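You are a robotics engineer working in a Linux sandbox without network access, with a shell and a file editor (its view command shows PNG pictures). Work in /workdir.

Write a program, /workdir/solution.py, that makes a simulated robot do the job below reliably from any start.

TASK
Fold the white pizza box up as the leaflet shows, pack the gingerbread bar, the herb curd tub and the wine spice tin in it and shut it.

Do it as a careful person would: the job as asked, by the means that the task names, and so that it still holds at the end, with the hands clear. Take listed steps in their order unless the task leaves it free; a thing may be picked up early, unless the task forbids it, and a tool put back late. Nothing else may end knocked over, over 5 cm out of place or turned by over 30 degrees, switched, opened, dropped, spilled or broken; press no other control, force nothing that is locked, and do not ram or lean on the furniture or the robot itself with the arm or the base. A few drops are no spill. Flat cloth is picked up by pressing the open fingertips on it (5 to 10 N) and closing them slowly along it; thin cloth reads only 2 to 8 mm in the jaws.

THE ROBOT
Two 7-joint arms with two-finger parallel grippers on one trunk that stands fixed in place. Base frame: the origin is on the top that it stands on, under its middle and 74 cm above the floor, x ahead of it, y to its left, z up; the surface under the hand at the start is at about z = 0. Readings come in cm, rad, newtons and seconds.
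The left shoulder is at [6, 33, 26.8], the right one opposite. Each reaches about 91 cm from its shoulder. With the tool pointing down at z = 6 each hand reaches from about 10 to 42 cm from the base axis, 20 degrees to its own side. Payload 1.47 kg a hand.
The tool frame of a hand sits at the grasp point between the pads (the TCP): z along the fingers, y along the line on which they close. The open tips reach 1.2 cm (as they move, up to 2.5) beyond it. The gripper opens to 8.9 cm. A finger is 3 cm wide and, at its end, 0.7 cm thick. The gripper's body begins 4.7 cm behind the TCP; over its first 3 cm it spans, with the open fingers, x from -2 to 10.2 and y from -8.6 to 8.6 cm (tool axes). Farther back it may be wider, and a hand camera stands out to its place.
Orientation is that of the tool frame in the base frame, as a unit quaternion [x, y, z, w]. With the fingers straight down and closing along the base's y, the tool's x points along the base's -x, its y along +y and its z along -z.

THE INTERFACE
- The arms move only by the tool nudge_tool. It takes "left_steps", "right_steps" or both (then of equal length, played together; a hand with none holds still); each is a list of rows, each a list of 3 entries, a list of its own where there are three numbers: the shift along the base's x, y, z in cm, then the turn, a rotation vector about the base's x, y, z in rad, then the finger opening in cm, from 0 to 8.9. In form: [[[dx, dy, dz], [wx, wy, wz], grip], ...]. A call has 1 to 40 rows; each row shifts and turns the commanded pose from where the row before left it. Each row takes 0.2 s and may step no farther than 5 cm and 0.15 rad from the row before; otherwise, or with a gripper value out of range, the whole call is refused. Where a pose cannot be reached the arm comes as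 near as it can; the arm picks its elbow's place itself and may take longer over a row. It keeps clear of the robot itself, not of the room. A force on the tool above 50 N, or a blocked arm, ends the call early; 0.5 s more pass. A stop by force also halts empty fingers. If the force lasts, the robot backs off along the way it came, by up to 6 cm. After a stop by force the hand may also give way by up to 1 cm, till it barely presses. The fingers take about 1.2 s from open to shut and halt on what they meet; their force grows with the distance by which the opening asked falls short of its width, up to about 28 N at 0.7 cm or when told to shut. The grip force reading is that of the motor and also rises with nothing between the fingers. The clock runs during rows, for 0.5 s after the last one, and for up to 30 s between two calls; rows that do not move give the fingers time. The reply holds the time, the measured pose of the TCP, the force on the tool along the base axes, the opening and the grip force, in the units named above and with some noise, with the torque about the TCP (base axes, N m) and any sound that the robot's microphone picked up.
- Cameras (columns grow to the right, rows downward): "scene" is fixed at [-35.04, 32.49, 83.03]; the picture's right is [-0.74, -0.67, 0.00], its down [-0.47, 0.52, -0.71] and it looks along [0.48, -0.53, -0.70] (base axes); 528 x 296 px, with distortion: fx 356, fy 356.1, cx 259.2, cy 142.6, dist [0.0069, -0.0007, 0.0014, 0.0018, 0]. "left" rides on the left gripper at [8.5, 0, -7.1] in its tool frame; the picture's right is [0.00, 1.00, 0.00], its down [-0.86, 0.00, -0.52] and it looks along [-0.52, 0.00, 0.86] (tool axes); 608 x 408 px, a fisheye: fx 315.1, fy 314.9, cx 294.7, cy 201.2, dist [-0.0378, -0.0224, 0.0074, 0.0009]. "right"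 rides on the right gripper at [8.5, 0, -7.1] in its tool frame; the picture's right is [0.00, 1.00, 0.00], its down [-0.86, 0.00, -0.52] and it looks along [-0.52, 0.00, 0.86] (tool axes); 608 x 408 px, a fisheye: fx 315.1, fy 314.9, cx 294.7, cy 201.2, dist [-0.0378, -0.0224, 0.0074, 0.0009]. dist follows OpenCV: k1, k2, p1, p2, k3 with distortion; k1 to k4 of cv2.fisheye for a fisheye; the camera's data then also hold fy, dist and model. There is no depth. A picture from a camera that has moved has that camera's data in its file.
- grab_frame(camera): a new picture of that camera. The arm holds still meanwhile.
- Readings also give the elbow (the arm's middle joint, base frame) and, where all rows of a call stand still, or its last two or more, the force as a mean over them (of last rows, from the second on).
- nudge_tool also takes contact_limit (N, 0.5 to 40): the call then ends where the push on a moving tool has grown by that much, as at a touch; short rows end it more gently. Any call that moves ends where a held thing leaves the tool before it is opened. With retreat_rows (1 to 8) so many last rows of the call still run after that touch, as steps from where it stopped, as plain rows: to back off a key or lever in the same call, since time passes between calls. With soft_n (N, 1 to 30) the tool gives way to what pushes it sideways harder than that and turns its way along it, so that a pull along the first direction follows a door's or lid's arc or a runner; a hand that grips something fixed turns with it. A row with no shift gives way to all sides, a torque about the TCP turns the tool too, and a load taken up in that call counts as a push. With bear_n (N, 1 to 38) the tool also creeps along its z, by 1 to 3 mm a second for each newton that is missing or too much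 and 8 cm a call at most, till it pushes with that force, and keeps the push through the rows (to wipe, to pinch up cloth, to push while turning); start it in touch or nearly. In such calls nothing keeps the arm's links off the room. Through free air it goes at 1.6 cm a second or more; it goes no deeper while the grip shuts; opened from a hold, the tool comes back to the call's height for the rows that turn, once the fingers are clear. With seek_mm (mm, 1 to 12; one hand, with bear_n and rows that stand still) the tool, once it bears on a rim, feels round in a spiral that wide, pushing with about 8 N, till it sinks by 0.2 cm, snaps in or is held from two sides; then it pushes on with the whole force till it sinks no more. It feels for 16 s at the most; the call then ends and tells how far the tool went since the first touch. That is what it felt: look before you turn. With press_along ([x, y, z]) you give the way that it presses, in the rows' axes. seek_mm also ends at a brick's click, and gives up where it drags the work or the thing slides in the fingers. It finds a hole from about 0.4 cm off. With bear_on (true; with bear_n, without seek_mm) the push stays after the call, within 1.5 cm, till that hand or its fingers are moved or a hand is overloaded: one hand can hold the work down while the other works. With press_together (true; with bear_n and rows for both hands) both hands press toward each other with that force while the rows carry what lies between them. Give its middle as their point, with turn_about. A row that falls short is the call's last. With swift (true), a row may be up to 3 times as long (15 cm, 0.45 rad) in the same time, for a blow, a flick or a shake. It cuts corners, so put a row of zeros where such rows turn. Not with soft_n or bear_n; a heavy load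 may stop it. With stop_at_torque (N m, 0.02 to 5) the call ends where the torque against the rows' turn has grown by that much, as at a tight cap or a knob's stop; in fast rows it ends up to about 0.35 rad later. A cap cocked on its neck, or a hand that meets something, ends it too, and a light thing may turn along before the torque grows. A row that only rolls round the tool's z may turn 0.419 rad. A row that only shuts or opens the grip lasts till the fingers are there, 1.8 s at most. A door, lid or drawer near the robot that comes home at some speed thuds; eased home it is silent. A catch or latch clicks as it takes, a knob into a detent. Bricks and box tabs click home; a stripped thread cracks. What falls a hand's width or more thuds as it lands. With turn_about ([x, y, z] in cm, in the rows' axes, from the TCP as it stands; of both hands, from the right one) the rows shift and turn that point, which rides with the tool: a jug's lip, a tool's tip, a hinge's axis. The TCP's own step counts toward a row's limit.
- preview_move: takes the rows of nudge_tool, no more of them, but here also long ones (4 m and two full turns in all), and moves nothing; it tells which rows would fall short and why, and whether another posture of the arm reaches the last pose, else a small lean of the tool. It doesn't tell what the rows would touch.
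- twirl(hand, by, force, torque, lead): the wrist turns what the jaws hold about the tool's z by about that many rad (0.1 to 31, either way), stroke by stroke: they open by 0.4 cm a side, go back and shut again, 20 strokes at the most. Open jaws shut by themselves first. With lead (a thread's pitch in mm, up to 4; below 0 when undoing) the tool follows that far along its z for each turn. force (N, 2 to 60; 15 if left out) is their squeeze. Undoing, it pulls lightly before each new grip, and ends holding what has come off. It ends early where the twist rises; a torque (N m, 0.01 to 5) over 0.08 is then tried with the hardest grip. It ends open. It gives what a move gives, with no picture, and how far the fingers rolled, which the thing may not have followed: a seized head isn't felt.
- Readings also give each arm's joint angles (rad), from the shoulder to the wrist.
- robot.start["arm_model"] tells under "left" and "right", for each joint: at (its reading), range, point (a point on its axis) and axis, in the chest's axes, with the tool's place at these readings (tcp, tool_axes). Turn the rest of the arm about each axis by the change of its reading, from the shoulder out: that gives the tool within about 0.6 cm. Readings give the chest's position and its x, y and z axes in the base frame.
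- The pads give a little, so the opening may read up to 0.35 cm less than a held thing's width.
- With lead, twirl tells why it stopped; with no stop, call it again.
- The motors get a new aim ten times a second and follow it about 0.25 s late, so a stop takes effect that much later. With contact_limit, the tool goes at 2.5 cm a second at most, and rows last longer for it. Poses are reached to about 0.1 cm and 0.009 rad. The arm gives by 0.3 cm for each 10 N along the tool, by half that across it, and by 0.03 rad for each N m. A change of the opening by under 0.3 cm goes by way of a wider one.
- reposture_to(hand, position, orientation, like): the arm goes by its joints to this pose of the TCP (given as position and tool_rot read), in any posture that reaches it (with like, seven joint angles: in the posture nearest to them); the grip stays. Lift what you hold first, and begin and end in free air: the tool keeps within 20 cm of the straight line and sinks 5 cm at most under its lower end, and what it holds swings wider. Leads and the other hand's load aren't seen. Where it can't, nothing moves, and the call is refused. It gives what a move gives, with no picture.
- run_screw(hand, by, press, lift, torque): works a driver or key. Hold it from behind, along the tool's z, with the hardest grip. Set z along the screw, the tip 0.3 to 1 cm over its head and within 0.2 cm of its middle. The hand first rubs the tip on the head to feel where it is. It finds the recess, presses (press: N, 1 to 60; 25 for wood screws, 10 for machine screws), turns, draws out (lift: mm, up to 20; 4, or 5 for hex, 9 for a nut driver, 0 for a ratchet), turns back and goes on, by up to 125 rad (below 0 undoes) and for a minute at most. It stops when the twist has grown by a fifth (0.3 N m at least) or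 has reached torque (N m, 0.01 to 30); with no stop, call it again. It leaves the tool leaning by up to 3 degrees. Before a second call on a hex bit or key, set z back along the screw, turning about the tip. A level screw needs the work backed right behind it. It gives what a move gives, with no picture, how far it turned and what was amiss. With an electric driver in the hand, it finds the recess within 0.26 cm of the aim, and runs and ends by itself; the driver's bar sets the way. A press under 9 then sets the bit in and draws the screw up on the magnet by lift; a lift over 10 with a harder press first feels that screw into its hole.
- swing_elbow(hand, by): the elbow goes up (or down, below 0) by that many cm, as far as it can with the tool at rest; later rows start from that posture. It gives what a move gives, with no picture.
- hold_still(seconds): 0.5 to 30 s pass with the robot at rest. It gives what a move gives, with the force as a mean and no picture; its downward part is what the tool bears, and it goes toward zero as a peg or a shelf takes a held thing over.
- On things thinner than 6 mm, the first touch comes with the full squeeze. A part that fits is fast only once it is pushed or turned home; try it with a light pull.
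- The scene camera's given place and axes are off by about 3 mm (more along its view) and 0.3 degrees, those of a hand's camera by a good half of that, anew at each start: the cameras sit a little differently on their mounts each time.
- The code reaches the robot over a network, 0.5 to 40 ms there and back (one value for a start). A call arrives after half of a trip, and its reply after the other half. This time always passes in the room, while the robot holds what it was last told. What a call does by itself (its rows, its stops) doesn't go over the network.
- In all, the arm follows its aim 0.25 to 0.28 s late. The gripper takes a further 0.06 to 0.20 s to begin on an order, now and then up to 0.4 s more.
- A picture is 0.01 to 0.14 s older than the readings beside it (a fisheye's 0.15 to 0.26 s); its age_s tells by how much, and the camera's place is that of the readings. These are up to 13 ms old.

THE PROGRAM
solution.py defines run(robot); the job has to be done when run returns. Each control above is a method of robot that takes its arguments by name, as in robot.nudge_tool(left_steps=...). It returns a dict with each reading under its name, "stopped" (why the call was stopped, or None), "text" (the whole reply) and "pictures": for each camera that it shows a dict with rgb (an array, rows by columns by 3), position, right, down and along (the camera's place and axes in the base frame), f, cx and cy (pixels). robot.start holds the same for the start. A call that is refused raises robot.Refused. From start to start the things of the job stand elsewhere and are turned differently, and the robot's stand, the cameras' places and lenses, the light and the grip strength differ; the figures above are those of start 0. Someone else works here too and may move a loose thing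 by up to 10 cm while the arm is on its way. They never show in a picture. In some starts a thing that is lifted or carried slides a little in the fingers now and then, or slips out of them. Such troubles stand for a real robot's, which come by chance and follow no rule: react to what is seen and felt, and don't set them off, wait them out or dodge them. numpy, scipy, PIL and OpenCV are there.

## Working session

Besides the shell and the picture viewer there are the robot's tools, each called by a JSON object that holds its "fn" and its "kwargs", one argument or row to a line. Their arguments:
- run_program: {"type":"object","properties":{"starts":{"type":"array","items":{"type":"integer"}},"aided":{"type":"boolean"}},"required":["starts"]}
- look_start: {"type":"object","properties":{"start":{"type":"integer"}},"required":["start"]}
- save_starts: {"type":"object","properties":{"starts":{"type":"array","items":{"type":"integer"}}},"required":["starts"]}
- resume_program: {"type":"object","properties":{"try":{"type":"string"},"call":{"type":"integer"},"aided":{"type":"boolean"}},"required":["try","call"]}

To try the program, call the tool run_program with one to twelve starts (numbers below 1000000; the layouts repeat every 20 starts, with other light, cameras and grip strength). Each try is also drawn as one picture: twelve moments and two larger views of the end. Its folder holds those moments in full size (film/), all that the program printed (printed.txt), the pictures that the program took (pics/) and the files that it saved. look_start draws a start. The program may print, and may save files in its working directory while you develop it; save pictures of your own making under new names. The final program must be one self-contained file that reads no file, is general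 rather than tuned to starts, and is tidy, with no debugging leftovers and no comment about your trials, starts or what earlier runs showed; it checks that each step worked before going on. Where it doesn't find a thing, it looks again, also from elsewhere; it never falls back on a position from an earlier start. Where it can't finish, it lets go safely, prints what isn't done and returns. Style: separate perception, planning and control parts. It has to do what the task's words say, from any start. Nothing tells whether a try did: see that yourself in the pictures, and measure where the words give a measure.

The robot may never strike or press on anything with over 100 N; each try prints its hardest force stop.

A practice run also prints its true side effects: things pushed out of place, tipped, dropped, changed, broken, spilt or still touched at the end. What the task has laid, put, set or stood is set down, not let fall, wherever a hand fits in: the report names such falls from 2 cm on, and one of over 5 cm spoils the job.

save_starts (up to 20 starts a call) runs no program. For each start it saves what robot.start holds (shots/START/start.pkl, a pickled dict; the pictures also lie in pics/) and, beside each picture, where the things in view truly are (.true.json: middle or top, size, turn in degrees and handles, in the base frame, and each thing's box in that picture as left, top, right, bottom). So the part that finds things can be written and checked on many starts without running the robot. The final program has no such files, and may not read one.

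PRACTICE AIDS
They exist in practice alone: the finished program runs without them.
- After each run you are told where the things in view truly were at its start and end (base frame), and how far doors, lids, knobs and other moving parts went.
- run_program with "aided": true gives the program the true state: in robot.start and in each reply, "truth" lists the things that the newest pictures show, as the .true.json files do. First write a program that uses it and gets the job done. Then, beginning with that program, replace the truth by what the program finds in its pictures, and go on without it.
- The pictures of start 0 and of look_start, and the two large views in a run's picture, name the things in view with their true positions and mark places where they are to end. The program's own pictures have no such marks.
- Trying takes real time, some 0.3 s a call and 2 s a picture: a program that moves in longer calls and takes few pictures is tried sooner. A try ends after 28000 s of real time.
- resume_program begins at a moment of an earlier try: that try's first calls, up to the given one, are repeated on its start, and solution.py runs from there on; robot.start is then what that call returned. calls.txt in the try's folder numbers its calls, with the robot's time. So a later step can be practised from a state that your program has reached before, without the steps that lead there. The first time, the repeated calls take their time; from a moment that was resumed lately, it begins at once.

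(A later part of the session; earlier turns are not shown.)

```bash
cd /workdir; cat src/40*
```

```text
# ======================================================================================
# Planning: what one hand can do to the box, in the box frame
# ======================================================================================

class Motion:
    """Its keys are the ways that span it, from the one it hovers at to the one it leaves at.

    It may touch the panels in touches, and cost is what speaks against it at any place.
    """
    keys = ()
    touches = ()
    cost = 0.0


def slope(angle):
    """The direction that rises from Y by this angle."""
    return vec(0, cos(angle), sin(angle))


def lid_point(back, lid, along, inward=0.0):
    """A point so far along the lid from its hinge, and so far off its inner face."""
    return (vec(0, END_Y, CARD / 2) + WALL * slope(back) + along * slope(back + lid)
            + inward * slope(back + lid + 90))


def finger_corner(point, rotation, toward):
    """The way that puts on a point the wide edge of the closed fingers that faces a direction."""
    return tip_at(point, rotation, along=FINGER_THICKNESS * np.sign(rotation[:, 1] @ toward))


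class Press(Motion):
    """Closed fingers that hold a flat panel down."""

    def __init__(self, x, y, camera, lean=0 * Z, cost=0.0):
        rotation = down(camera, lean)
        lowest = PAD_HALF_WIDTH * abs(rotation[2, 0]) + FINGER_THICKNESS * abs(rotation[2, 1])
        self.contact = tip_at(vec(x, y, CARD + lowest), rotation)
        self.keys = [self.contact.backed(8), self.contact]
        self.cost = cost + length(lean) / 40


class PadStroke(Motion):
    """The pad of the outer finger at a panel's free edge, in the plane across a hinge."""

    def __init__(self, hinge, outward, camera):
        self.hinge, self.outward = hinge, outward
        self.rotation = down(camera, 6 * outward)

    def at(self, out, up, grip):
        along = np.sign(self.rotation[:, 1] @ self.outward) * grip / 2
        return tip_at(self.hinge + out * self.outward + up * Z, self.rotation, grip, along=along)


class Peel(PadStroke):
    """Pushes on the edge of a flat panel and lifts it by friction, which breaks its crease.

    The arc lists the angles that the edge goes through, with the slack that it is given there.
    """

    def __init__(self, hinge, outward, camera, reach, grip, push, arc, touches):
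        super().__init__(hinge, outward, camera)
        self.reach, self.grip, self.push, self.arc, self.touches = reach, grip, push, arc, touches
        self.start = reach + 0.9
        self.keys = [self.at(self.start, 8, grip), self.at(self.start, 0, grip),
                     self.lift(reach - 1, 0)[-1], self.at(self.start, 8, grip)]

    def lift(self, out, up):
        return [self.at((out + slack) * cos(angle), up + (out + slack) * sin(angle), self.grip)
                for angle, slack in self.arc]

    def leave(self):
        return [self.at(self.reach - 0.9, 3.8, self.grip), self.at(self.start, 3.6, self.grip)]


def side_peel(sx, y, camera):
    arc = ((4, 0), (14, -0.1), (28, -0.1), (42, -0.05), (52, 0))
    return Peel(vec(sx * SIDE_X, y, 0), sx * X, camera, WALL, 4.5, 14, arc, [side_of(sx)])


def front_peel(x, camera):
    arc = ((3, 0), (10, 0), (20, 0.05), (30, 0.1), (40, 0.15), (50, 0.25), (60, 0.3))
    return Peel(vec(x, -13.85, 0), -Y, camera, 5.15, 5.0, 12, arc, FRONT)


class SideFold(PadStroke):
    """Takes a lifted side far past upright, so that it springs back to upright."""

    def __init__(self, sx, y, camera):
        super().__init__(vec(sx * SIDE_X, y, 0), sx * X, camera)
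        self.touches = [side_of(sx), ear_of(sx, -1), ear_of(sx, 1)]
        self.rise = [self.at(out, up, 3.5) for out, up in (
            (5.6, 0.55), (4.6, 0.55), (4.15, 1.2), (3.75, 1.8), (3.35, 2.3), (2.8, 2.8), (2.1, 3.1))]
        self.rise += [self.face(angle) for angle in (75, 90, 105, 120, 130, 140, 150, 158)]
        self.keys = [self.at(5.7, 8, 3.5), self.rise[0], self.face(90), self.face(165), self.at(1.2, 8, 2.5)]

    def face(self, angle):
        radius = 3.9 + 0.02 * max(angle - 158, 0)
        return self.at(radius * cos(angle) + 0.15 * sin(angle),
                       0.15 + radius * sin(angle) - 0.15 * cos(angle), 2.5)


class EarFold(Motion):
    """Closed fingers that swing an ear far in, so that it springs back to square."""

    def __init__(self, sx, sy, camera):
        self.sx, self.sy, self.rotation = sx, sy, down(camera)
        self.touches = [ear_of(sx, sy), side_of(sx)]
        self.cost = abs(camera @ Y)
        self.swing = [self.at(angle) for angle in range(-68, 164, 11)]
        self.release = [self.at(angle) for angle in (147, 129, 111, 93, 75)]
        self.keys = [self.swing[0].shifted(6.5 * Z), self.swing[0], self.at(70), self.swing[-1],
                     self.at(75).shifted(6.5 * Z)]

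    def at(self, angle):
        along = cos(angle) * self.sy * Y - sin(angle) * self.sx * X
        behind = sin(angle) * self.sy * Y + cos(angle) * self.sx * X
        clear = np.abs(behind @ self.rotation) @ (PAD_HALF_WIDTH, FINGER_THICKNESS, 0) + CARD / 2
        return tip_at(vec(self.sx * SIDE_X, self.sy * EAR_Y, 1.2) + 4 * along + clear * behind, self.rotation)


class FrontRoll(Motion):
    """The narrow side of the closed fingers rolls the front wall over the ears, into its slots."""

    touches = [*FRONT, ear_of(-1, -1), ear_of(1, -1)]

    def __init__(self, sx, tilt):
        def at(x, out, up, lean, edge, tilted=0):
            rotation = down(-Y, -lean * Y + tilted * X)
            return tip_at(vec(sx * x, -END_Y - out, up), rotation, across=edge * PAD_HALF_WIDTH)

        self.cost = abs(tilt) / 40
        self.rise = [at(4.4, out, up, 8, -1, tilt) for out, up in (
            (11.85, 0.45), (9.6, 0.45), (9, 1.8), (8.3, 3.1), (6.6, 5), (4.3, 6.4))]
        self.rise += [at(3, 1.5, 7.2, 8, -1, tilt), at(2, -1, 7.6, 8, -1)]
        self.roll = [at(1, -2.6, 7.3, 10, -1), at(1, -3.9, 6.4, 12, -1)]
        self.roll += [at(1, out, up, lean, 1) for out, up, lean in (
            (-3.7, 5.7, 12), (-3.6, 4.6, 10), (-3.2, 3.3, 6), (-2.5, 2.3, 2), (-2.6, 1.6, 0),
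            (-2.7, 0.8, 0), (-2.6, 0.42, 0))]
        self.shove = [at(1, out, 0.42, 0, 1) for out in (-1.6, -0.6, -0.1, 0.4)]
        self.leave = [at(1, -2.5, 0.8, 0, 1), at(1, -3.5, 4, 0, 1), at(1, -3.5, 7, 6, 1)]
        self.keys = [self.rise[0].shifted(7 * Z), self.rise[0], self.rise[-1], self.roll[2],
                     self.roll[3], self.roll[-1], self.on_rim(sx, 8)]

    @staticmethod
    def on_rim(x, height):
        return tip_at(vec(x, -8.2, height), down(-Y))


def tilted(way, tilt):
    """A way that rides with the tray as that is tipped onto its front edge."""
    return way.carried(turn_about(-8.8 * Y, X, tilt))


class SideGrip(Motion):
    """Pinches an upright side from above, to slide the box."""

    def __init__(self, sx, y, camera):
        self.grasp = tip_at(vec(sx * SIDE_X, y, 2.2), down(camera))
        self.keys = [self.grasp.shifted(6 * Z).opened(3.5), self.grasp.opened(3.5)]
        self.touches = [side_of(sx)]
        self.cost = abs(y) / 20


class TrayTilt(Motion):
    """Pinches the front wall to tip the tray, which lifts the flap, and then holds the base."""

    TILT = 20

    def __init__(self, sx, camera):
        fingers = -cos(10) * Z - sin(10) * sx * X
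        self.grasp = tip_at(vec(4.5 * sx, -8.3, 1.6), pointing(fingers, camera))
        self.above = self.grasp.shifted(6 * Z).opened(3.5)
        self.press = Press(0, 0, camera, 4 * Y)
        self.keys = [self.above, self.grasp.opened(3.5), tilted(self.grasp, self.TILT), self.press.contact]
        self.touches = FrontRoll.touches


class FlapGrip(Motion):
    """Pinches the flap from its free edge, and with it sets the back wall, the lid and the flap.

    A stance is the three angles. The hand is skewed sideways, so that it passes the other one.
    """

    touches = ["lid", "flap", wing_of(-1), wing_of(1)]

    def __init__(self, skew, camera, capture, stances, tilt=0):
        self.skew, self.camera, self.stances, self.tilt = skew, camera, stances, tilt
        self.opening = 7.0 if tilt else 5.0
        self.capture = capture
        self.grasp = tilted(self.at(capture), tilt)
        self.cost = abs(abs(skew) - 25) / 30
        self.keys = [self.grasp.backed(7).opened(self.opening), self.grasp.opened(self.opening),
                     *map(self.at, stances), self.at(stances[-1]).backed(7).opened(4)]

    def at(self, stance, slack=0.0):
        back, lid, flap = stance
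        edge = slope(back + lid + flap)
        point = (lid_point(back, lid, LID + slack) + (1.2 + 0.75 * abs(sin(self.skew))) * edge
                 + 2 * np.sign(self.skew) * X)
        return tip_at(point, pointing(-cos(self.skew) * edge - sin(self.skew) * X, self.camera))


class WingGrip(Motion):
    """Pinches a wing of the raised lid and rolls it far in."""

    def __init__(self, sx, sense, back, lid, now):
        self.sx, self.sense, self.back, self.lid = sx, sense, back, lid
        self.touches = [wing_of(sx), "lid", "flap"]
        self.cost = 0.3 * (sense > 0)
        first = max(35, now)
        self.grasp = self.at(first)
        self.roll = [self.at(angle) for angle in stages(first, 125, 7)]
        self.release = [self.at(angle) for angle in (110, 95, 80, 68)]
        self.keys = [self.grasp.backed(6).opened(6.5), self.grasp.opened(6.5), self.at(80),
                     self.roll[-1], self.release[-1].backed(7).opened(2.5)]

    def at(self, angle):
        across = cos(angle) * self.sx * X + sin(angle) * slope(self.back + self.lid + 90)
        fingers = -cos(48) * slope(self.back + self.lid) - sin(48) * across
        point = lid_point(self.back, self.lid, 8.7) + self.sx * WING_X * X + 2.4 * across
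        return tip_at(point, pointing(fingers, self.sense * across))


class WingPeg(Motion):
    """One of two closed hands that squeeze the wings and carry the lid until they are inside.

    A stance is the angles of the back wall and the lid, and how far the hands pull ahead of
    them, which keeps the back wall upright so that the wings pass the back ears.
    """

    STANCES = ((55, 30, 0.4), (72, 42, 1.0), (86, 52, 1.6), (90, 62, 2.0), (90, 73, 2.2))

    def __init__(self, sx, back, lid, camera_out, lean):
        self.sx, self.start = sx, (back, lid, 0)
        self.sense, self.cost = (1, abs(lean) / 60) if camera_out else (-1, 0.5 + abs(lean) / 60)
        self.rotation = spin(X, -lean) @ down(self.sense * sx * X, (5 if camera_out else 10) * sx * X)
        self.touches = ["lid", "flap", wing_of(sx), side_of(sx)]
        self.beside = self.at(self.start, 10.8)
        self.keys = [self.beside.shifted(5 * Z), self.beside, self.at(self.start), self.at(self.STANCES[1]),
                     self.at(self.STANCES[-1], 9.8), self.at(self.STANCES[-1], 9.8).shifted(7 * Z)]

    def at(self, stance, out=7.15):
        back, lid, pull = stance
        point = lid_point(back, lid, 10.5, 2.0) + self.sx * out * X - pull * Y
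        return tip_at(point, self.rotation, across=-self.sense * PAD_HALF_WIDTH)


def closing_lid_point(ajar, along, outward=0.0):
    """A point along the lid, and off it, as it stands ajar by an angle on the upright back wall."""
    return vec(0, 8.85, 4.95) + along * slope(180 - ajar) + outward * slope(90 - ajar)


class LidFinger(Motion):
    """Closed fingers that press the lid down."""

    touches = [*LID_CHAIN, wing_of(-1), wing_of(1)]

    def __init__(self, camera, lean, ajar, along):
        self.rotation = down(camera, 12 * Y + lean * X)
        self.ajar, self.along, self.cost = ajar, along, abs(lean) / 20
        self.keys = [self.at(ajar, 5), self.at(min(ajar, 10)), self.at(8, 7)]

    def at(self, ajar, off=0.0):
        lift = PAD_HALF_WIDTH * abs(self.rotation[2, 0]) * Z
        return finger_corner(closing_lid_point(ajar, self.along, off) + lift, self.rotation, -Y)


class FlapFinger(Motion):
    """Closed fingers that fold the flap under the lid and guide it behind the front wall."""

    touches = ["lid", "flap", *FRONT]

    def __init__(self, camera, lean):
        self.rotation = down(camera, -12 * Y + lean * X)
        self.cost = abs(lean) / 40
        self.keys = [self.at(22, 20, 4), self.at(22, 85), self.at(12, 88),
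                     self.at(12, 88).shifted(7 * Z - 5 * Y)]

    def at(self, ajar, droop, off=0.0):
        point = (closing_lid_point(ajar, LID) + 2.9 * slope(180 + droop) + (0.15 + off) * slope(90 + droop)
                 + 1.1 * np.clip((droop - 45) / 40, 0, 1) * Y)
        return finger_corner(np.maximum(point, (-np.inf, -np.inf, 5.7)), self.rotation, Y)


def grasp_on(good, pitch):
    """The way that grips a good, in the good's frame, leaning by pitch toward the camera."""
    height = max(good.grasp_height, 0.3 + PAD_HALF_WIDTH * abs(sin(pitch)))
    point = height * Z + (height - good.height / 2) * np.tan(np.radians(pitch)) * X
    return tip_at(point, down(X, pitch * X), good.width)


class Berthing(Motion):
    """Sets a good down at its berth in the box."""

    def __init__(self, good, turn):
        berth = shift(CARD * Z) @ on_table(good.berth + turn * Z)
        grasp = grasp_on(good, 0).carried(berth).opened(good.width + 0.8)
        self.keys = [grasp.shifted(7 * Z), grasp]


# ======================================================================================
# Planning: the steps of the leaflet
# ======================================================================================

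class Step(namedtuple("Step", "name action casts shapes outcomes doubts")):
    """One thing to do to the box.

    A cast is one choice of (hand, motion) pairs that does it, by the action of that name. Shapes
    are folds that the box goes through, outcomes those it may be left in (the wanted one first),
    and doubts the spreads of the angles that are measured afterwards.
    """


def either_way(workers, helpers):
    return [((hand, worker), (other(hand), helper))
            for worker in workers for helper in helpers for hand in HANDS]


def either_hand(motions):
    return [((hand, motion),) for motion in motions for hand in HANDS]


def holders(spots, leans=(0 * Z,)):
    return [Press(x, y, camera, lean) for x, y in spots for lean in leans for camera in (X, -X, Y, -Y)]


def side_step(sx, box):
    """A flat side is peeled off the table first, with the holder in line with the push."""
    name, casts = side_of(sx), []
    if box.angles[name] < 9:
        for y in (-4.5, 0, 4.5):
            helpers = holders([(-sx * x, 0.8 * y) for x in (1.5, 3)], [-sx * a * X for a in (8, 18)])
            casts += either_way([side_peel(sx, y, s * Y) for s in SIGNS], helpers)
        return Step(f"lift the {name}", "peel", casts, [{name: 10}, {name: 52}],
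                    [{name: 19}, {}], {name: 12})
    for y in (-4.5, 4.5):
        spots = [(-sx * x, -np.sign(y) * across) for x, across in ((5.5, 1), (4.5, 4), (2.5, 5))]
        helpers = holders(spots, [0 * Z, -10 * sx * X, -10 * np.sign(y) * Y])
        casts += either_way([SideFold(sx, y, s * Y) for s in SIGNS], helpers)
    ears = [ear_of(sx, sy) for sy in SIGNS]
    return Step(f"fold up the {name}", "fold_side", casts, [{name: 10}, {name: 60}, {name: 140}],
                [{name: 92, **dict.fromkeys(ears, -40)}, {name: 80}, {name: 55}, {}],
                {name: 10, **dict.fromkeys(ears, 10)})


def ear_step(sx, sy, box):
    name = ear_of(sx, sy)
    workers = [EarFold(sx, sy, camera) for camera in (X, -X, Y, -Y)]
    helpers = holders([(0, -6.5 * sy), (0, -11 * sy), (-4 * sx, -5 * sy), (0, 10 + 12 * (sy > 0))])
    return Step(f"fold in the {name}", "fold_ear", either_way(workers, helpers), [{}],
                [{name: 82}, {name: 50}, {name: 10}, {}], {name: 12, side_of(sx): 4})


def front_folds(*angles):
    return dict(zip(FRONT, angles))


def front_step(box):
    """The flat front wall is curled first, so that the fingers can get under it."""
    if box.height_of("inner wall") < 0.9:
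        casts = [cast for sx in SIGNS for cast in either_way(
            [front_peel(4.4 * sx, s * X) for s in SIGNS], holders([(3.5 * sx, 0), (3.5 * sx, 5)]))]
        return Step("lift the front wall", "peel", casts, [front_folds(5, 40, 0)],
                    [front_folds(2, 8, 8), {}], front_folds(3, 8, 8))
    casts = [cast for sx in SIGNS for cast in either_way(
        [FrontRoll(sx, tilt) for tilt in (-8, 0, 8)],
        holders([(0, 7.5), (-2 * sx, 7.5)], [0 * Z, 10 * Y, 15 * X, -15 * X]))]
    return Step("roll the front wall into its slots", "roll_front", casts,
                [front_folds(10, 0, 0), front_folds(50, 10, 10), front_folds(90, 20, 20)],
                [front_folds(90, 83, 96), front_folds(70, 45, 45), front_folds(30, 15, 15), {}],
                front_folds(8, 8, 8))


def lid_folds(*angles):
    return dict(zip(LID_CHAIN, angles))


def flap_grips(capture, stances, skews, tilt=0):
    return [FlapGrip(s * skew, camera, capture, stances, tilt)
            for skew in skews for s in SIGNS for camera in (X, -X)]


def lid_holders():
    return holders([(-3, -3), (3, -3)], [0 * Z, -10 * Y, 10 * X, -10 * X])


def lid_step(box):
    """While the lid lies flat, the tray is tipped so that the other hand can take the flap."""
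    back, lid, flap = box.stance
    if box.height_of("flap") < 6:
        workers = flap_grips((back - 5, lid - 4, 34), [(25, 10, 15), (55, 16, 5), (28, 6, 0)],
                             (0, 10, 25), TrayTilt.TILT)
        helpers = [TrayTilt(sx, s * X) for sx in SIGNS for s in SIGNS]
        return Step("lift the lid", "lift_lid", either_way(workers, helpers),
                    [lid_folds(6, 0), lid_folds(20, 0), lid_folds(55, 16)],
                    [lid_folds(22, 3, 0), {}], lid_folds(12, 6, 10))
    stances = [(55, 18, 0), (72, 22, -8), (88, 20, -15), (60, 16, -10), (40, 10, 0)]
    return Step("raise the back wall and the lid", "bend_lid",
                either_way(flap_grips(box.stance, stances, (10, 25, 40)), lid_holders()),
                [{}, lid_folds(55, 18), lid_folds(88, 20)], [lid_folds(39, 6, 0), {}], lid_folds(12, 8, 10))


def flap_step(box):
    stances = [(56, 48, -10), (38, 20, 30), (35, 14, 75), (34, 14, 115), (38, 19, 60)]
    return Step("crease the lid and fold in the flap", "bend_lid",
                either_way(flap_grips(box.stance, stances, (10, 25, 40)), lid_holders()),
                [{}, lid_folds(56, 48), lid_folds(34, 14)],
                [lid_folds(39, 15, 58), lid_folds(39, 15, 20), {}], lid_folds(8, 8, 15))


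def wing_step(sx, box):
    name = wing_of(sx)
    workers = [WingGrip(sx, s, *box.stance[:2], box.angles[name]) for s in SIGNS]
    return Step(f"fold in the {name}", "fold_wing", either_way(workers, lid_holders()), [{}],
                [{name: 64}, {name: 30}, {}], {name: 12, **lid_folds(5, 5)})


def berth_step(good):
    casts = either_hand([Berthing(good, turn) for turn in (0, 180)])
    return Step(f"pack the {good.name}", None, casts, [{}], [{}], {})


def lies_well(good, place, to_come):
    """Tells whether a good at a place in the box frame is inside and leaves the others their room."""
    rim = apply(on_table(place), good_rim(good))
    inside = (np.abs(rim[:, :2] - 0.3 * Y[:2]) < (7.2, 7.7)).all()
    return inside and all((np.abs(rim - each.berth)[:, :2] > (each.length / 2, each.width / 2 + 1.1)).any(1).all()
                          for each in to_come)


HALF_SHUT = {**lid_folds(85, 66), wing_of(-1): 88, wing_of(1): 88}
SHUT = {**HALF_SHUT, **lid_folds(88, 92, 87)}


def tucked(box):
    return box.ajar < 14 and box.angles["flap"] > 78


def closing_step(box):
    """The lid is lowered until its wings are inside, its flap is tucked in, and it is pressed."""
    if box.ajar > 45:
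        pegs = [[WingPeg(sx, *box.stance[:2], camera_out, lean) for camera_out in (True, False)
                 for lean in (-25, -12, 0, 12, 25)] for sx in SIGNS]
        return Step("lower the lid with its wings inside", "lower_lid", either_way(*pegs),
                    [{}, lid_folds(72, 42), HALF_SHUT], [HALF_SHUT, lid_folds(50, 35), {}], lid_folds(8, 12, 12))
    if tucked(box):
        pressers = [LidFinger(camera, lean, box.ajar, 12) for camera in (X, -X) for lean in (-12, 0, 12)]
        return Step("press the lid shut", "press_lid", either_hand(pressers), [{}], [SHUT, {}], lid_folds(4, 6))
    guides = [FlapFinger(s * X, lean) for s in SIGNS for lean in (-20, -10, 0, 10, 20)]
    pressers = [LidFinger(s * X, lean, box.ajar, 5) for s in SIGNS for lean in (-12, 0, 12)]
    return Step("tuck in the flap", "tuck_flap", either_way(guides, pressers), [{}],
                [lid_folds(87, 83, 87), lid_folds(87, 75, 62), {}, lid_folds(45, 30)], lid_folds(4, 8, 8))


def sliding_casts(box, turn):
    """The box is slid by a side that stands, or else by pressing on it; one hand can't turn it so."""
    standing = [sx for sx in SIGNS if abs(box.angles[side_of(sx)] - 90) < 15]
    if standing:
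        return either_hand([SideGrip(sx, y, s * Y) for sx in standing for y in (0, -4, 4) for s in SIGNS])
    sides = [10.5 * sx for sx in SIGNS if box.angles[side_of(sx)] < 5]
    spots = [*itertools.product((-5, 5), (-16, -11, -4, 4, 11, 20)), *itertools.product(sides, (-11, -5, 0, 6))]
    presses = {spot: holders([spot]) for spot in spots}
    casts = [cast for a, b in itertools.combinations(spots, 2) if 11 <= abs(a[1] - b[1]) <= 24
             for cast in either_way(presses[a], presses[b])]
    if abs(turn) < 8:
        casts += either_hand([Press(x, y, camera, cost=2) for x in (-5, 0, 5) for y in (-4, 4)
                              for camera in (X, -X, Y, -Y)])
    return casts


class Task(namedtuple("Task", "name next_step done")):
    """A line of the leaflet: next_step(box) gives what is to do for it, until done(box)."""


def fold_task(name, next_step, least):
    return Task(f"folding the {name}", next_step, lambda box: box.angles[name] >= least)


FOLDING = [*(fold_task(side_of(sx), partial(side_step, sx), 84) for sx in SIGNS),
           *(fold_task(ear_of(sx, sy), partial(ear_step, sx, sy), 65) for sy in SIGNS for sx in SIGNS),
           Task("rolling the front wall", front_step, lambda box: sum(map(box.angles.get, FRONT)) > 245),
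           fold_task("back wall", lid_step, 32),
           fold_task("flap", flap_step, 42),
           *(fold_task(wing_of(sx), partial(wing_step, sx), 48) for sx in SIGNS)]
CLOSING = [Task("tucking the lid in", closing_step, tucked),
           Task("pressing the lid shut", closing_step, lambda box: box.ajar < 5)]


def foreseen(box, tasks):
    """The steps that these tasks will take if all goes well, each with the box as it finds it."""
    steps = []
    for task in tasks:
        while not task.done(box):
            steps.append((task.next_step(box), box))
            box = box.folded(steps[-1][0].outcomes[0])
    return steps
```

```bash
cd /workdir; cat src/60*; cat dev/debug.py; cat dev/build.py
```

```text
# ======================================================================================
# Control
# ======================================================================================

GIVE = 0.07  # cm that an arm yields sideways for each newton


class Slipped(Trouble):
    """What a hand carried has left its fingers."""


class Hands:
    """Sends paths to the robot and keeps its latest readings and commanded poses."""

    ROWS_PER_CALL = 40

    def __init__(self, robot):
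        self.robot = robot
        self.reading = robot.start
        self.aim = {hand: Way(self.pose(hand), self.width(hand)) for hand in HANDS}
        self.carrying = None
        self.clicks = 0

    def pose(self, hand):
        rotation = Rotation.from_quat(self.reading[hand + "_tool_rot"]).as_matrix()
        return pose(rotation, self.reading[hand + "_position"])

    def joints(self, hand):
        return np.array(self.reading[hand + "_joint angles"])

    def force(self, hand):
        return np.array(self.reading[hand + "_ft_force"])

    def width(self, hand):
        return float(np.clip(self.reading[hand + "_width"], 0, 8.9))

    def arm(self, hand):
        return Arm(self.robot.start["arm_model"][hand], np.array(self.robot.start["chest position"]))

    def rest(self):
        """Waits until no picture can be older than the last move."""
        self.reading = self.robot.hold_still(seconds=0.5)

    def picture(self, camera):
        return self.robot.grab_frame(camera=camera)["pictures"][camera]

    def move(self, paths, step=3.0, settle=0, **options):
        """Leads one hand or both through lists of ways, in rows of at most step cm."""
        rows = self._rows(paths, step, settle)
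        for _ in range(4):
            rows = self._play(rows, options)
            if not rows:
                return
        raise Trouble("a move was stopped again and again")

    def touch(self, hand, way, force):
        """Goes toward a way until the hand meets something, and tells whether it did."""
        self._send(self._rows({hand: [way]}, 0.25, 0)[:self.ROWS_PER_CALL], contact_limit=force)
        return bool(self.reading["stopped"])

    def reposture(self, hand, joints, goal):
        """Takes a hand to a pose by its joints, and tells whether the robot could."""
        try:
            self.reading = self.robot.reposture_to(
                hand=hand, position=goal[:3, 3].tolist(), like=joints.tolist(),
                orientation=Rotation.from_matrix(goal[:3, :3]).as_quat().tolist())
        except self.robot.Refused:
            return False
        self._resync(HANDS if self.reading["stopped"] else [hand])
        if self.reading["stopped"]:
            raise Trouble(self.reading["stopped"])
        return True

    def _rows(self, paths, step, settle):
        """Cuts paths into rows, each a way for each hand, with the hands in step."""
        now, rows = {hand: self.aim[hand] for hand in paths}, []
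        for index in range(max(map(len, paths.values()))):
            goal = {hand: path[min(index, len(path) - 1)] for hand, path in paths.items()}
            gaps = [difference(now[hand].pose, goal[hand].pose) for hand in paths]
            count = int(max(max(length(d) / step, length(turn) / 0.12) for d, turn in gaps)) + 1
            poses = {hand: between(now[hand].pose, goal[hand].pose, count) for hand in paths}
            rows += [{hand: Way(poses[hand][k], goal[hand].grip) for hand in paths}
                     for k in range(count)]
            now = goal
        return rows + [now] * settle

    def _play(self, rows, options):
        """Plays rows, and returns those that are left after a harmless stop."""
        for first in range(0, len(rows), self.ROWS_PER_CALL):
            aims = dict(self.aim)
            self._send(rows[first:first + self.ROWS_PER_CALL], **options)
            stop = self.reading["stopped"]
            if not stop:
                continue
            if "held thing left" not in stop:
                raise Trouble(stop)
            if self.carrying and f"{self.carrying} hand" in stop:
                raise Slipped("the load slipped out of the fingers")
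            done = re.search(r"row (\d+)", self.reading["text"])
            rest = [{**aims, **row} for row in rows[first + (int(done[1]) - 1 if done else 0):]]
            return self._rows({hand: [way] for hand, way in rest[0].items()}, 0.5, 0) + rest[1:]
        return []

    def _send(self, rows, **options):
        steps = {}
        for hand in rows[0]:
            ways = [self.aim[hand]] + [row[hand] for row in rows]
            steps[hand + "_steps"] = [
                [part.tolist() for part in difference(a.pose, b.pose)] + [float(b.grip)]
                for a, b in zip(ways, ways[1:])]
        self.reading = self.robot.nudge_tool(**steps, **options)
        self.aim.update(rows[-1])
        self.clicks += self.reading["text"].count("click")
        short = "out of reach" in self.reading["text"]
        if self.reading["stopped"]:
            self._resync(HANDS)
        elif short or "bear_n" in options:
            self._resync(rows[0])
        if short:
            raise Trouble("an arm could not reach its pose")

    def _resync(self, hands):
        for hand in hands:
            self.aim[hand] = Way(self.pose(hand), self.aim[hand].grip)


class Pilot:
    """Takes the hands through free air, one at a time."""

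    HIGH = 30.0
    AHEAD = 24 * X

    def __init__(self, hands, router):
        self.hands, self.router, self.arms = hands, router, router.arms

    def balls(self, hand):
        return self.arms[hand].balls(self.hands.joints(hand), self.hands.width(hand))

    def posture(self, hand, way):
        return self.arms[hand].balls(self.arms[hand].solve(way.pose)[0], way.grip)

    def routes(self, hand, goal, obstacles):
        return self.router.routes(hand, self.hands.joints(hand), self.hands.aim[hand], goal, obstacles)

    def go(self, hand, goal, polite=True):
        """Goes to a way; if polite, the other hand is first sent off where it hinders."""
        offset, turn = difference(self.hands.aim[hand].pose, goal.pose)
        if length(offset) > 2.5 or length(turn) > 0.2:
            routes = self.routes(hand, goal, [self.balls(other(hand))])
            met = ball_gap(self.posture(hand, goal), self.balls(other(hand))) < 2
            if polite and (met or routes[0].cost > 4):
                self.make_way(other(hand), self.routes(hand, goal, [])[0].balls)
                routes = self.routes(hand, goal, [self.balls(other(hand))])
            self._follow(hand, routes)
        self._straight(hand, goal)

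    def go_both(self, goals):
        """Takes both hands to their goals, in the easier order."""
        def cost(first):
            second = other(first)
            met = penalty(ball_gap(self.posture(first, goals[first]), self.balls(second)), 2)
            return (min(met + self.routes(first, goals[first], [self.balls(second)])[0].cost, CLASH / 2)
                    + self.routes(second, goals[second], [self.posture(first, goals[first])])[0].cost)

        first = min(HANDS, key=cost)
        self.go(first, goals[first])
        self.go(other(first), goals[other(first)], False)

    def make_way(self, hand, needed):
        """Takes a hand out of the balls that the other arm needs, and keeps its eye on the box."""
        if ball_gap(self.balls(hand), needed) < 3:
            box = self.router.world.box
            self.go(hand, self.viewpoint(hand, self.AHEAD if box is None else box.middle,
                                         [needed, self.balls(other(hand))]), False)

    def make_way_for(self, hand, ways):
        self.make_way(other(hand), merged(self.router.clearance.track(hand, ways)[1]))

    def viewpoint(self, hand, target, obstacles):
        return self.router.viewpoint(hand, self.hands.joints(hand), target, obstacles)

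    def overlook(self, target):
        """Both hands go where they see a target from their own sides."""
        first = "left" if target[1] < 0 else "right"
        goals = {first: self.viewpoint(first, target, [])}
        goals[other(first)] = self.viewpoint(other(first), target, [self.posture(first, goals[first])])
        self.go_both(goals)

    def raise_hands(self):
        aims = self.hands.aim
        self.hands.move({hand: [aims[hand].at_height(max(aims[hand].pose[2, 3], self.HIGH + 3)).opened(0)]
                         for hand in HANDS})

    def _follow(self, hand, routes):
        for route in routes:
            if route.cost > 2 * CLASH:
                break
            self._straight(hand, route.lift)
            poses = [self.arms[hand].links(joints)[1] for joints in route.postures[:-1]] + [route.drop.pose]
            if self.hands.reposture(hand, route.postures[0], poses[0]):
                if len(poses) == 1 or self.hands.reposture(hand, route.postures[1], poses[1]):
                    return
                break
        raise Trouble(f"there is no free way for the {hand} hand")

    def _straight(self, hand, goal):
        aim = self.hands.aim[hand]
        offset, turn = difference(aim.pose, goal.pose)
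        if length(offset) > 0.2 or length(turn) > 0.02:
            self.hands.move({hand: [goal]})
        elif abs(aim.grip - goal.grip) > 0.1:
            self.hands.move({hand: [aim.opened(goal.grip)]})

    def let_go(self):
        """Frees both hands from whatever they touch, and draws them back along their fingers."""
        for hand in HANDS:
            way = Way(self.hands.pose(hand), self.hands.aim[hand].grip)
            if way.pose[2, 3] > self.HIGH:
                continue
            with suppress(Trouble):
                if self.hands.width(hand) > way.grip + 0.15:
                    way = way.opened(min(self.hands.width(hand) + 2, 8.9))
                    self.hands.move({hand: [way]}, settle=4)
                self.hands.move({hand: [way.backed(7)]}, step=1)


class Work:
    """The actions on the box. Each begins and ends with the hands hovering at their motions.

    An action raises Trouble where it cannot go on, and tells whether the result felt right.
    """

    def __init__(self, hands, world):
        self.hands, self.world = hands, world

    def move(self, paths, step=3.0, settle=0, **options):
        frame = self.world.box.frame
        self.hands.move({hand: [way.carried(frame) for way in path] for hand, path in paths.items()},
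                        step, settle, **options)

    def force(self, hand):
        return self.hands.force(hand) @ self.world.box.frame[:3, :3]

    def way(self, hand):
        return self.hands.aim[hand].carried(np.linalg.inv(self.world.box.frame))

    def approach(self, hand, way):
        self.move({hand: [way]}, step=0.5, contact_limit=10)

    def withdraw(self, *roles):
        self.move({hand: [motion.keys[0].opened(self.hands.aim[hand].grip)] for hand, motion in roles}, step=1.5)

    def hold(self, hand, press, force, brace=0 * Z):
        """Presses the card down; braced, the fingers lean against a push that is to come."""
        self.approach(hand, press.contact.shifted(0.5 * Z))
        inward = apply(np.linalg.inv(self.world.box.frame), self.hands.arm(hand).shoulder[None])[0]
        deeper = 0.3 * unit((inward - press.contact.pose[:3, 3]) * (1, 1, 0)) - Z
        offset = force / 45 * deeper
        for _ in range(6):
            self.move({hand: [press.contact.shifted(offset)]}, step=0.15, settle=2)
            felt = self.force(hand)
            slack = (felt + 5 * brace) @ brace * (felt[2] > force / 2)
            if felt[2] > 0.87 * force and abs(slack) < 3:
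                return
            offset = offset + np.clip((force - felt[2]) / 35, 0, 0.5) * deeper + 0.8 * GIVE * slack * brace
        if felt[2] < 0.7 * force:
            raise Trouble("the holding hand finds nothing to press on")

    def pinch(self, hand, way, thickest):
        self.approach(hand, way.opened(self.hands.aim[hand].grip))
        self.move({hand: [way]})
        if not 0.12 < self.hands.width(hand) < thickest:
            raise Trouble("the fingers did not close on the card")

    def unpinch(self, hand, opening):
        self.move({hand: [self.way(hand).opened(opening)]})

    def slide(self, slide):
        """Takes the box through the slide's places."""
        frames = on_table(slide.places)
        hand, grip = slide.cast[0]
        if isinstance(grip, SideGrip):
            self.pinch(hand, grip.grasp, 0.6)
            self.hands.move({hand: [grip.grasp.carried(frame) for frame in frames]}, step=1.5)
            self.world.box = Box(slide.places[-1], self.world.box.angles)
            self.unpinch(hand, 3)
        else:
            self.move({hand: [press.contact.shifted(0.4 * Z)] for hand, press in slide.cast}, 0.5, contact_limit=10)
            self.move({hand: [press.contact.shifted(-0.2 * Z)] for hand, press in slide.cast}, 0.1, settle=2)
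            self._drag(slide.cast, frames)
            self.world.box = Box(slide.places[-1], self.world.box.angles)
        self.hands.move({hand: [self.hands.aim[hand].shifted(7 * Z)] for hand, _ in slide.cast})

    def _drag(self, cast, frames):
        for first in range(1, len(frames), 6):
            self.hands.move({hand: [press.contact.carried(frame).at_height(self.hands.aim[hand].pose[2, 3])
                                    for frame in frames[first:first + 6]] for hand, press in cast}, 0.7, bear_n=9)

    def peel(self, worker, helper):
        hand, peel = worker
        self.hold(*helper, 2.2 * peel.push, peel.outward)
        self.move({hand: peel.lift(*self._seat(hand, peel))})
        lifted = length(self.force(hand)) > 3
        self.move({hand: peel.leave() + peel.keys[-1:]})
        self.withdraw(helper)
        return lifted

    def _seat(self, hand, peel):
        """Feels for the pose in which the pad pushes on the edge, just off the table."""
        for lower in (0, 0.06, 0.12):
            self.approach(hand, peel.at(peel.start, 0.5, peel.grip))
            for up in np.arange(0.03, -0.6, -0.07):
                self.move({hand: [peel.at(peel.start, up, peel.grip)]}, step=0.15, settle=2)
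                if self.force(hand)[2] > 1.5:
                    break
            out, up = peel.reach - 0.6 * GIVE * peel.push, up + self.force(hand)[2] / 35 - lower
            for _ in range(8):
                self.move({hand: [peel.at(out, up, peel.grip)]}, step=0.3, settle=2)
                felt = self.force(hand)
                missing = peel.push - felt @ peel.outward
                if felt[2] > 2 and missing < peel.push - 3:
                    up += (felt[2] - 0.7) / 45
                elif abs(missing) > 2:
                    out -= min(GIVE * missing, 0.6)
                else:
                    return out, up
                if out < peel.reach - GIVE * (peel.push - missing) - 1.5:
                    break
            self.move({hand: [self.way(hand).shifted(0.6 * Z), peel.at(peel.start, 1, peel.grip)]}, step=1)
< truncated lines 332-339 >
        while 2 < (felt := length(self.force(hand))) < 21 and angle < 200:
            angle += np.clip(0.6 * (23 - felt), 2, 7)
            self.move({hand: [fold.face(angle)]}, step=0.2, settle=2)
        self.move({hand: [fold.face(a) for a in (160, 140, 125, 110, 95, 80)] + fold.keys[-1:]}, step=1)
        self.withdraw(helper)
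        return felt > 2

    def fold_ear(self, worker, helper):
        hand, ear = worker
        self.hold(*helper, 15)
        self.approach(hand, ear.swing[0])
        self.move({hand: ear.swing}, step=1.5, settle=1)
        self.move({hand: ear.release + ear.keys[-1:]}, step=1.5)
        self.withdraw(helper)
        return True

    def roll_front(self, worker, helper):
        hand, roll = worker
        self.hold(*helper, 24)
        self.approach(hand, roll.rise[0])
        self.move({hand: roll.rise + roll.roll}, step=0.6)
        clicks = self.hands.clicks
        for way in roll.shove:
            self.move({hand: [way]}, step=0.3, settle=2)
            if length(self.force(hand)) > 22:
                break
        self.move({hand: roll.leave + [roll.on_rim(0, 7)]}, step=1)
        self.move({hand: [roll.on_rim(0, 5.7), roll.on_rim(0, 4.8)]}, step=0.5, settle=2)
        self.move({hand: roll.keys[-1:]})
        self.withdraw(helper)
        return self.hands.clicks > clicks

    def lift_lid(self, worker, helper):
        (hand, grip), (holder, tray) = worker, helper
        self.pinch(holder, tray.grasp, 1.4)
        self.move({holder: [tilted(tray.grasp, tilt) for tilt in np.linspace(0, tray.TILT, 5)]}, settle=2)
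        self.pinch(hand, grip.grasp, 0.6)
        lowering = stages((tray.TILT, 0, *grip.capture), (0, -0.8, *grip.stances[0]), 8)
        self.move({holder: [tilted(tray.grasp, tilt) for tilt, *_ in lowering],
                   hand: [tilted(grip.at(stance, slack), tilt) for tilt, slack, *stance in lowering]})
        self.unpinch(holder, 3.5)
        self.move({holder: [tray.above, tray.above.opened(0), tray.press.contact.backed(7)]})
        self.hold(holder, tray.press, 22)
        self._bend(hand, grip, grip.stances, -0.8)
        self.withdraw((holder, tray.press))
        return True

    def bend_lid(self, worker, helper):
        hand, grip = worker
        self.hold(*helper, 22)
        self.pinch(hand, grip.grasp, 0.6)
        self._bend(hand, grip, [grip.capture, *grip.stances], 0.0)
        self.withdraw(helper)
        return True

    def _bend(self, hand, grip, stances, slack):
        """Leads the pinched flap through stances, giving way to any pull along the lid."""
        for start, end in zip(stances, stances[1:]):
            self.move({hand: [grip.at(stance, slack) for stance in stages(start, end, 6)]}, settle=2)
            slack += GIVE * self.force(hand) @ slope(end[0] + end[1])
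            if self.hands.width(hand) < 0.12:
                raise Trouble("the flap has slipped out of the fingers")
        self.unpinch(hand, 4)
        self.move({hand: grip.keys[-1:]})

    def fold_wing(self, worker, helper):
        hand, wing = worker
        self.hold(*helper, 15)
        self.pinch(hand, wing.grasp, 0.6)
        self.move({hand: wing.roll}, settle=2)
        held = self.hands.width(hand) > 0.12
        self.move({hand: wing.release})
        self.unpinch(hand, 2.5)
        self.move({hand: wing.keys[-1:]})
        self.withdraw(helper)
        return held

    def lower_lid(self, *pegs):
        self.move({hand: [peg.beside] for hand, peg in pegs}, step=0.5, contact_limit=10)
        self.move({hand: [peg.at(peg.start)] for hand, peg in pegs}, step=0.5, settle=2)
        stances = [pegs[0][1].start, *WingPeg.STANCES]
        for start, end in zip(stances, stances[1:]):
            self.move({hand: [peg.at(stance) for stance in stages(start, end, 5)] for hand, peg in pegs}, settle=2)
            if blocked := max(self.force(hand)[2] for hand, _ in pegs) > 12:
                break
        self.move({hand: [peg.at(end, 9.8)] for hand, peg in pegs}, step=0.5, settle=2)
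        self.move({hand: [peg.at(end, 9.8).shifted(7 * Z)] for hand, peg in pegs})
        return not blocked

    def tuck_flap(self, worker, helper):
        (hand, guide), (presser, lid) = worker, helper
        self.move({presser: [lid.at(lid.ajar, 1), lid.at(22)]}, step=0.4, settle=2)
        self.approach(hand, guide.at(22, 25, 0.6))
        self.move({hand: [guide.at(22, droop) for droop in range(35, 86, 10)]}, step=0.5, settle=2)
        for angles in ((20, 18, 16), (14, 12, 10)):
            self.move({presser: [lid.at(ajar) for ajar in angles],
                       hand: [guide.at(ajar, 88) for ajar in angles]}, settle=2)
            if blocked := self.force(presser)[2] > 15:
                break
        away = self.way(hand).shifted(-2.8 * Y)
        self.move({hand: [away, away.shifted(7 * Z - 2 * Y)]}, step=1)
        self.move({presser: lid.keys[-1:]}, step=1)
        return not blocked

    def press_lid(self, worker):
        hand, lid = worker
        for ajar in (8, 4, 0):
            self.move({hand: [lid.at(ajar, 0.1)]}, step=0.5, settle=2)
            if blocked := self.force(hand)[2] > 12:
                break
        self.withdraw(worker)
        return not blocked

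    def take(self, good, carry):
        """Grips a good that stands right under the open fingers."""
        hand = carry.pick.hand
        self.hands.move({hand: [carry.grasp.opened(self.hands.aim[hand].grip)]}, step=0.5, contact_limit=8)
        self.hands.move({hand: [carry.grasp.opened(0)]}, settle=2)
        if abs(self.hands.width(hand) - good.width) > 0.6:
            raise Trouble(f"the fingers did not close on the {good.name}")

    def bring(self, good, carry):
        """Carries the gripped good, sets it down by touch and lets go of it."""
        hand = self.hands.carrying = carry.pick.hand
        try:
            self.hands.move({hand: carry.path}, step=2)
            if self.hands.width(hand) < good.width - 0.8:
                raise Slipped(f"the {good.name} is no longer in the fingers")
            self.hands.touch(hand, carry.release.shifted(-0.3 * Z).opened(0), 3)
        finally:
            self.hands.carrying = None
        way = self.hands.aim[hand].opened(good.width + 0.8)
        self.hands.move({hand: [way]}, settle=2)
        self.hands.move({hand: [way.shifted(7 * Z)]}, step=1.5)


# ---------------------------------------------------------------- DEBUG TAIL
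import pickle as _pk, time as _time, builtins as _bi, traceback as _tb, base64 as _b64
np.set_printoptions(precision=1,suppress=True,linewidth=220)
_log=open('log.txt','w'); _all=open('all.txt','w'); _states={}
def log(*a):
    _bi.print('#%d'%SPY.n,*a,file=_log,flush=True); _bi.print('>>>',*a,file=_all,flush=True)
def print(*a): _bi.print(*a); log('!!',*a)
def _ab(n): return ''.join(w[0] for w in n.split()).upper()+('d' if n=='lid' else '')
class Spy:
    def __init__(s,robot):
        s.r=robot; s.n=N0; s.T={}; s.fresh=[]; s.start=dict(robot.start); s.Refused=robot.Refused; s.job=None; s.grabs=0; s.still=set(); s.note(robot.start)
    def note(s,r):
        if 'truth' in r:
            s.fresh=[]
            for t in r['truth']:
                n=t['name'].replace('white pizza box ','').replace('white pizza box','box').replace('lid wing','wing').replace('lid flap','flap')
                s.T[n]=t; s.fresh.append(n)
    def angles(s): return ' '.join('%s=%.0f'%(_ab(n),s.T[n]['now']) for n in PANELS if n in s.fresh and abs(s.T[n].get('now',0))>.9)
    def place(s,n='box'): return vec(*s.T[n]['centre'][:2],s.T[n]['yaw'])
    def __getattr__(s,name):
        def call(**k):
            try: r=getattr(s.r,name)(**k)
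            except s.Refused as e:
                s.n+=COUNT_REFUSED; log('REFUSED',name,str(e)[:160]); raise
            s.n+=1; o=''
            if name=='grab_frame': s.grabs+=1; r['pictures'][k['camera']]['grab']=s.grabs
            elif name!='hold_still': s.still=set()
            s.note(r); s.still|=set(s.fresh)
            if name!='grab_frame':
                box=s.job.world.box; F=box.frame if box is not None else np.eye(4)
                for h in HANDS:
                    if h+'_steps' in k or k.get('hand')==h or length(np.array(r[h+'_ft_force']))>3:
                        P=np.linalg.inv(F)@pose(Rotation.from_quat(r[h+'_tool_rot']).as_matrix(),r[h+'_position']); w=r[h+'_width']
                        o+=' %s(%.2f %.2f %.2f) w%.2f F(%.0f %.0f %.0f)'%(h[0].upper(),*(P[:3,3]+P[:3,2]*finger_length(w)),w,*(np.array(r[h+'_ft_force'])@F[:3,:3]))
                        if name=='reposture_to': o+=' q'+str(np.array(r[h+'_joint angles']))
                extra=[l for l in r['text'].split('\n') if not re.match(r'(left|right|time_s|chest)[_ :]',l)]
                if 'box' in s.T and box is not None:
                    d=s.place()-box.place; o+=' d(%.1f %.1f %.0f)'%(*(d@F[:3,:3])[:2],wrap(d[2]))
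                _bi.print('#%d %.0f %s%s'%(s.n,r['time_s'],name[:3],o),s.angles() if name=='nudge_tool' else '',' '.join(extra)[:150],file=_all,flush=True)
                if r['stopped'] and 'contact_limit' not in k: log('STOP',str(r['stopped'])[:110])
            return r
        return call
def _wrap(cls,name):
    def deco(f):
        old=getattr(cls,name); setattr(cls,name,lambda self,*a,**k:f(old,self,*a,**k))
    return deco
def _snapshot(job):
    w=job.world
    _states[SPY.n]=dict(box=tuple(w.box),loose={g.name:p for g,p in w.loose.items()},packed={g.name:p for g,p in w.packed.items()},table=w.room.table,leaflet=w.room.leaflet,
        left=len(job.tasks),start={k:SPY.start[k] for k in('arm_model','chest position')})
    _pk.dump(_states,open('states.pkl','wb'))
class _Enough(BaseException): pass
@_wrap(Job,'attempt')
def _(old,self,step,later):
    _snapshot(self)
    if UNTIL and UNTIL in step.name: raise _Enough
    log('==',step.name,'t%.0f'%self.hands.reading['time_s']); r=old(self,step,later)
    if not r: log('NOT felt right')
    return r
@_wrap(Job,'pack')
def _(old,self,good):
    _snapshot(self)
    if UNTIL=='pack': raise _Enough
    log('== pack',good.name); old(self,good); log('  at',self.world.packed[good])
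@_wrap(Stager,'plan')
def _(old,self,step,later,may,*a):
    p=old(self,step,later,may,*a)
    d=lambda cast:' '.join(h[0].upper()+':'+type(m).__name__ for h,m in cast)
    if p.slide: log('  slide',d(p.slide.cast),'to',p.slide.places[-1],'c%.1f+%.1f'%(p.slide.cost,p.cost-p.slide.cost),[g.name for g in p.in_the_way] or '')
    elif p.cost>4 or p.in_the_way or VERBOSE: log('  cast',d(p.cast),'c%.1f'%p.cost,[g.name for g in p.in_the_way] or '')
    return p
@_wrap(Router,'carry')
def _(old,self,good,picks,*a):
    c=old(self,good,picks,*a)
    if len(picks)==1:
        log('  carry',good.name,c.pick.hand,c.pick.turn,c.pick.pitch,'c%.1f'%c.cost,self.world.loose[good],'to',c.release.pose[:2,3],('err %s'%(self.world.loose[good]-SPY.place(good.name))) if good.name in SPY.fresh else '')
    return c
@_wrap(Pilot,'_follow')
def _(old,self,hand,routes):
    if routes[0].cost>8: log('  route',hand,'c%.1f'%routes[0].cost)
    return old(self,hand,routes)
_data=[]
@_wrap(Lookout,'views')
def _(old,self,pictures):
    pictures=list(pictures); SPY.shot=dict(cams=[{k:v for k,v in p.items() if k!='rgb'} for p in pictures],joints={h:(self.hands.joints(h),self.hands.width(h)) for h in HANDS})
    return old(self,pictures)
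def _dump(kind,w,was,**k):
    if 'box' in SPY.T:
        _data.append(dict(kind=kind,n=SPY.n,**SPY.shot,box=tuple(was),loose={g.name:p for g,p in w.loose.items()},packed={g.name:p for g,p in w.packed.items()},table=w.room.table,leaflet=w.room.leaflet,
            truth=(SPY.place(),{n:SPY.T[n]['now'] for n in PANELS if n in SPY.T and 'now' in SPY.T[n]}),fresh=set(SPY.still),**k))
        _pk.dump(_data,open('data.pkl','wb'))
@_wrap(Lookout,'inspect')
def _(old,self,outcomes=({},),doubts=(),*a):
    was=self.world.box
    try: old(self,outcomes,doubts,*a)
    except Trouble as t:
        if not CHEAT or 'look as' not in str(t): _dump('failed',self.world,was,outcomes=outcomes,doubts=doubts); raise
        log('  NO FIT'); self.world.box=Box(SPY.place(),was.folded(outcomes[0]).angles)
    _dump('inspect',self.world,was,outcomes=outcomes,doubts=doubts)
    b=self.world.box; o='  saw %s'%b.place
    if length((b.place-was.place)[:2])>.7 or abs(b.place[2]-was.place[2])>1.5: o+=' moved %s'%(b.place-was.place)
    d=0*Z
    if 'box' in SPY.T:
        d=b.place-SPY.place(); d[2]=wrap(d[2])
        if length(d[:2])>.35 or abs(d[2])>1: o+=' err %s'%d
    for n in PANELS:
        t=SPY.T.get(n,{}).get('now')
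        if n in doubts or (t is not None and n in SPY.still and abs(t-b.angles[n])>10): o+=' %s=%.0f'%(_ab(n),b.angles[n])+('' if t is None else '(%.0f%s)'%(t,'' if n in SPY.still else '?'))
    log(o)
    if CHEAT: self.world.box=Box(b.place-d*(length(d[:2])>.6 or abs(d[2])>2),{**b.angles,**{n:SPY.T[n]['now'] for n in PANELS if n in SPY.still and 'now' in SPY.T[n]}})
@_wrap(Lookout,'confirm_box')
def _(old,self):
    global refit_box
    real=refit_box
    def spy(*a):
        b=real(*a); _dump('confirm',self.world,self.world.box); d=b.place-self.world.box.place
        if length(d[:2])>.5 or abs(d[2])>1.5: log('  confirm',d)
        return Box(SPY.place(),b.angles) if CHEAT else b
    refit_box=spy
    try: old(self)
    finally: refit_box=real
_JobInit=Job.__init__
def _init(self,robot):
    _JobInit(self,robot); SPY.job=self
Job.__init__=_init
if RESUME:
    _S=_pk.loads(_b64.b64decode(RESUME))
    def _survey(self):
        w=self.world; G={g.name:g for g in GOODS}
        w.box=Box(*_S['box']); w.loose={G[n]:p for n,p in _S['loose'].items()}; w.packed={G[n]:p for n,p in _S['packed'].items()}
        w.room.table=_S['table']; w.room.leaflet=_S['leaflet']; SPY.job.tasks=SPY.job.tasks[-_S['left']:]
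    Lookout.survey=_survey
_run=run
def run(robot):
    global SPY
    SPY=Spy(robot); t0=_time.time()
    if RESUME: SPY.start.update(_S['start'])
    try: _run(SPY)
    except _Enough: log('enough')
    except Exception: log(_tb.format_exc()); raise
    log('END cpu %.0f real %.0f'%(_time.process_time(),_time.time()-t0),SPY.angles())
"""build.py [final] [until=NAME] [resume=RUNDIR:CALL] [verbose]"""
import sys,glob,pickle,base64
a=dict(x.split('=',1) if '=' in x else (x,1) for x in sys.argv[1:])
s=''.join(open(f).read() for f in sorted(glob.glob('/workdir/src/*.py')))
if 'final' not in a:
    R,n=None,0
    if 'resume' in a:
        d,n=a['resume'].split(':'); n=int(n); d=glob.glob('/workdir/runs/%s*'%d); assert len(d)==1,d
        S=pickle.load(open(d[0]+'/states.pkl','rb')); R=base64.b64encode(pickle.dumps(S[n])).decode(); print(d[0])
    s+='\nUNTIL=%r; RESUME=%r; N0=%d; VERBOSE=%r; COUNT_REFUSED=1; CHEAT=%r\n'%(a.get('until'),R,n,'verbose' in a,'cheat' in a)+open('/workdir/dev/debug.py').read()
    if 'extra' in a: s+=open(a['extra']).read()
compile(s,'solution.py','exec'); open('/workdir/solution.py','w').write(s); print(len(s.split('\n')),'lines')
```

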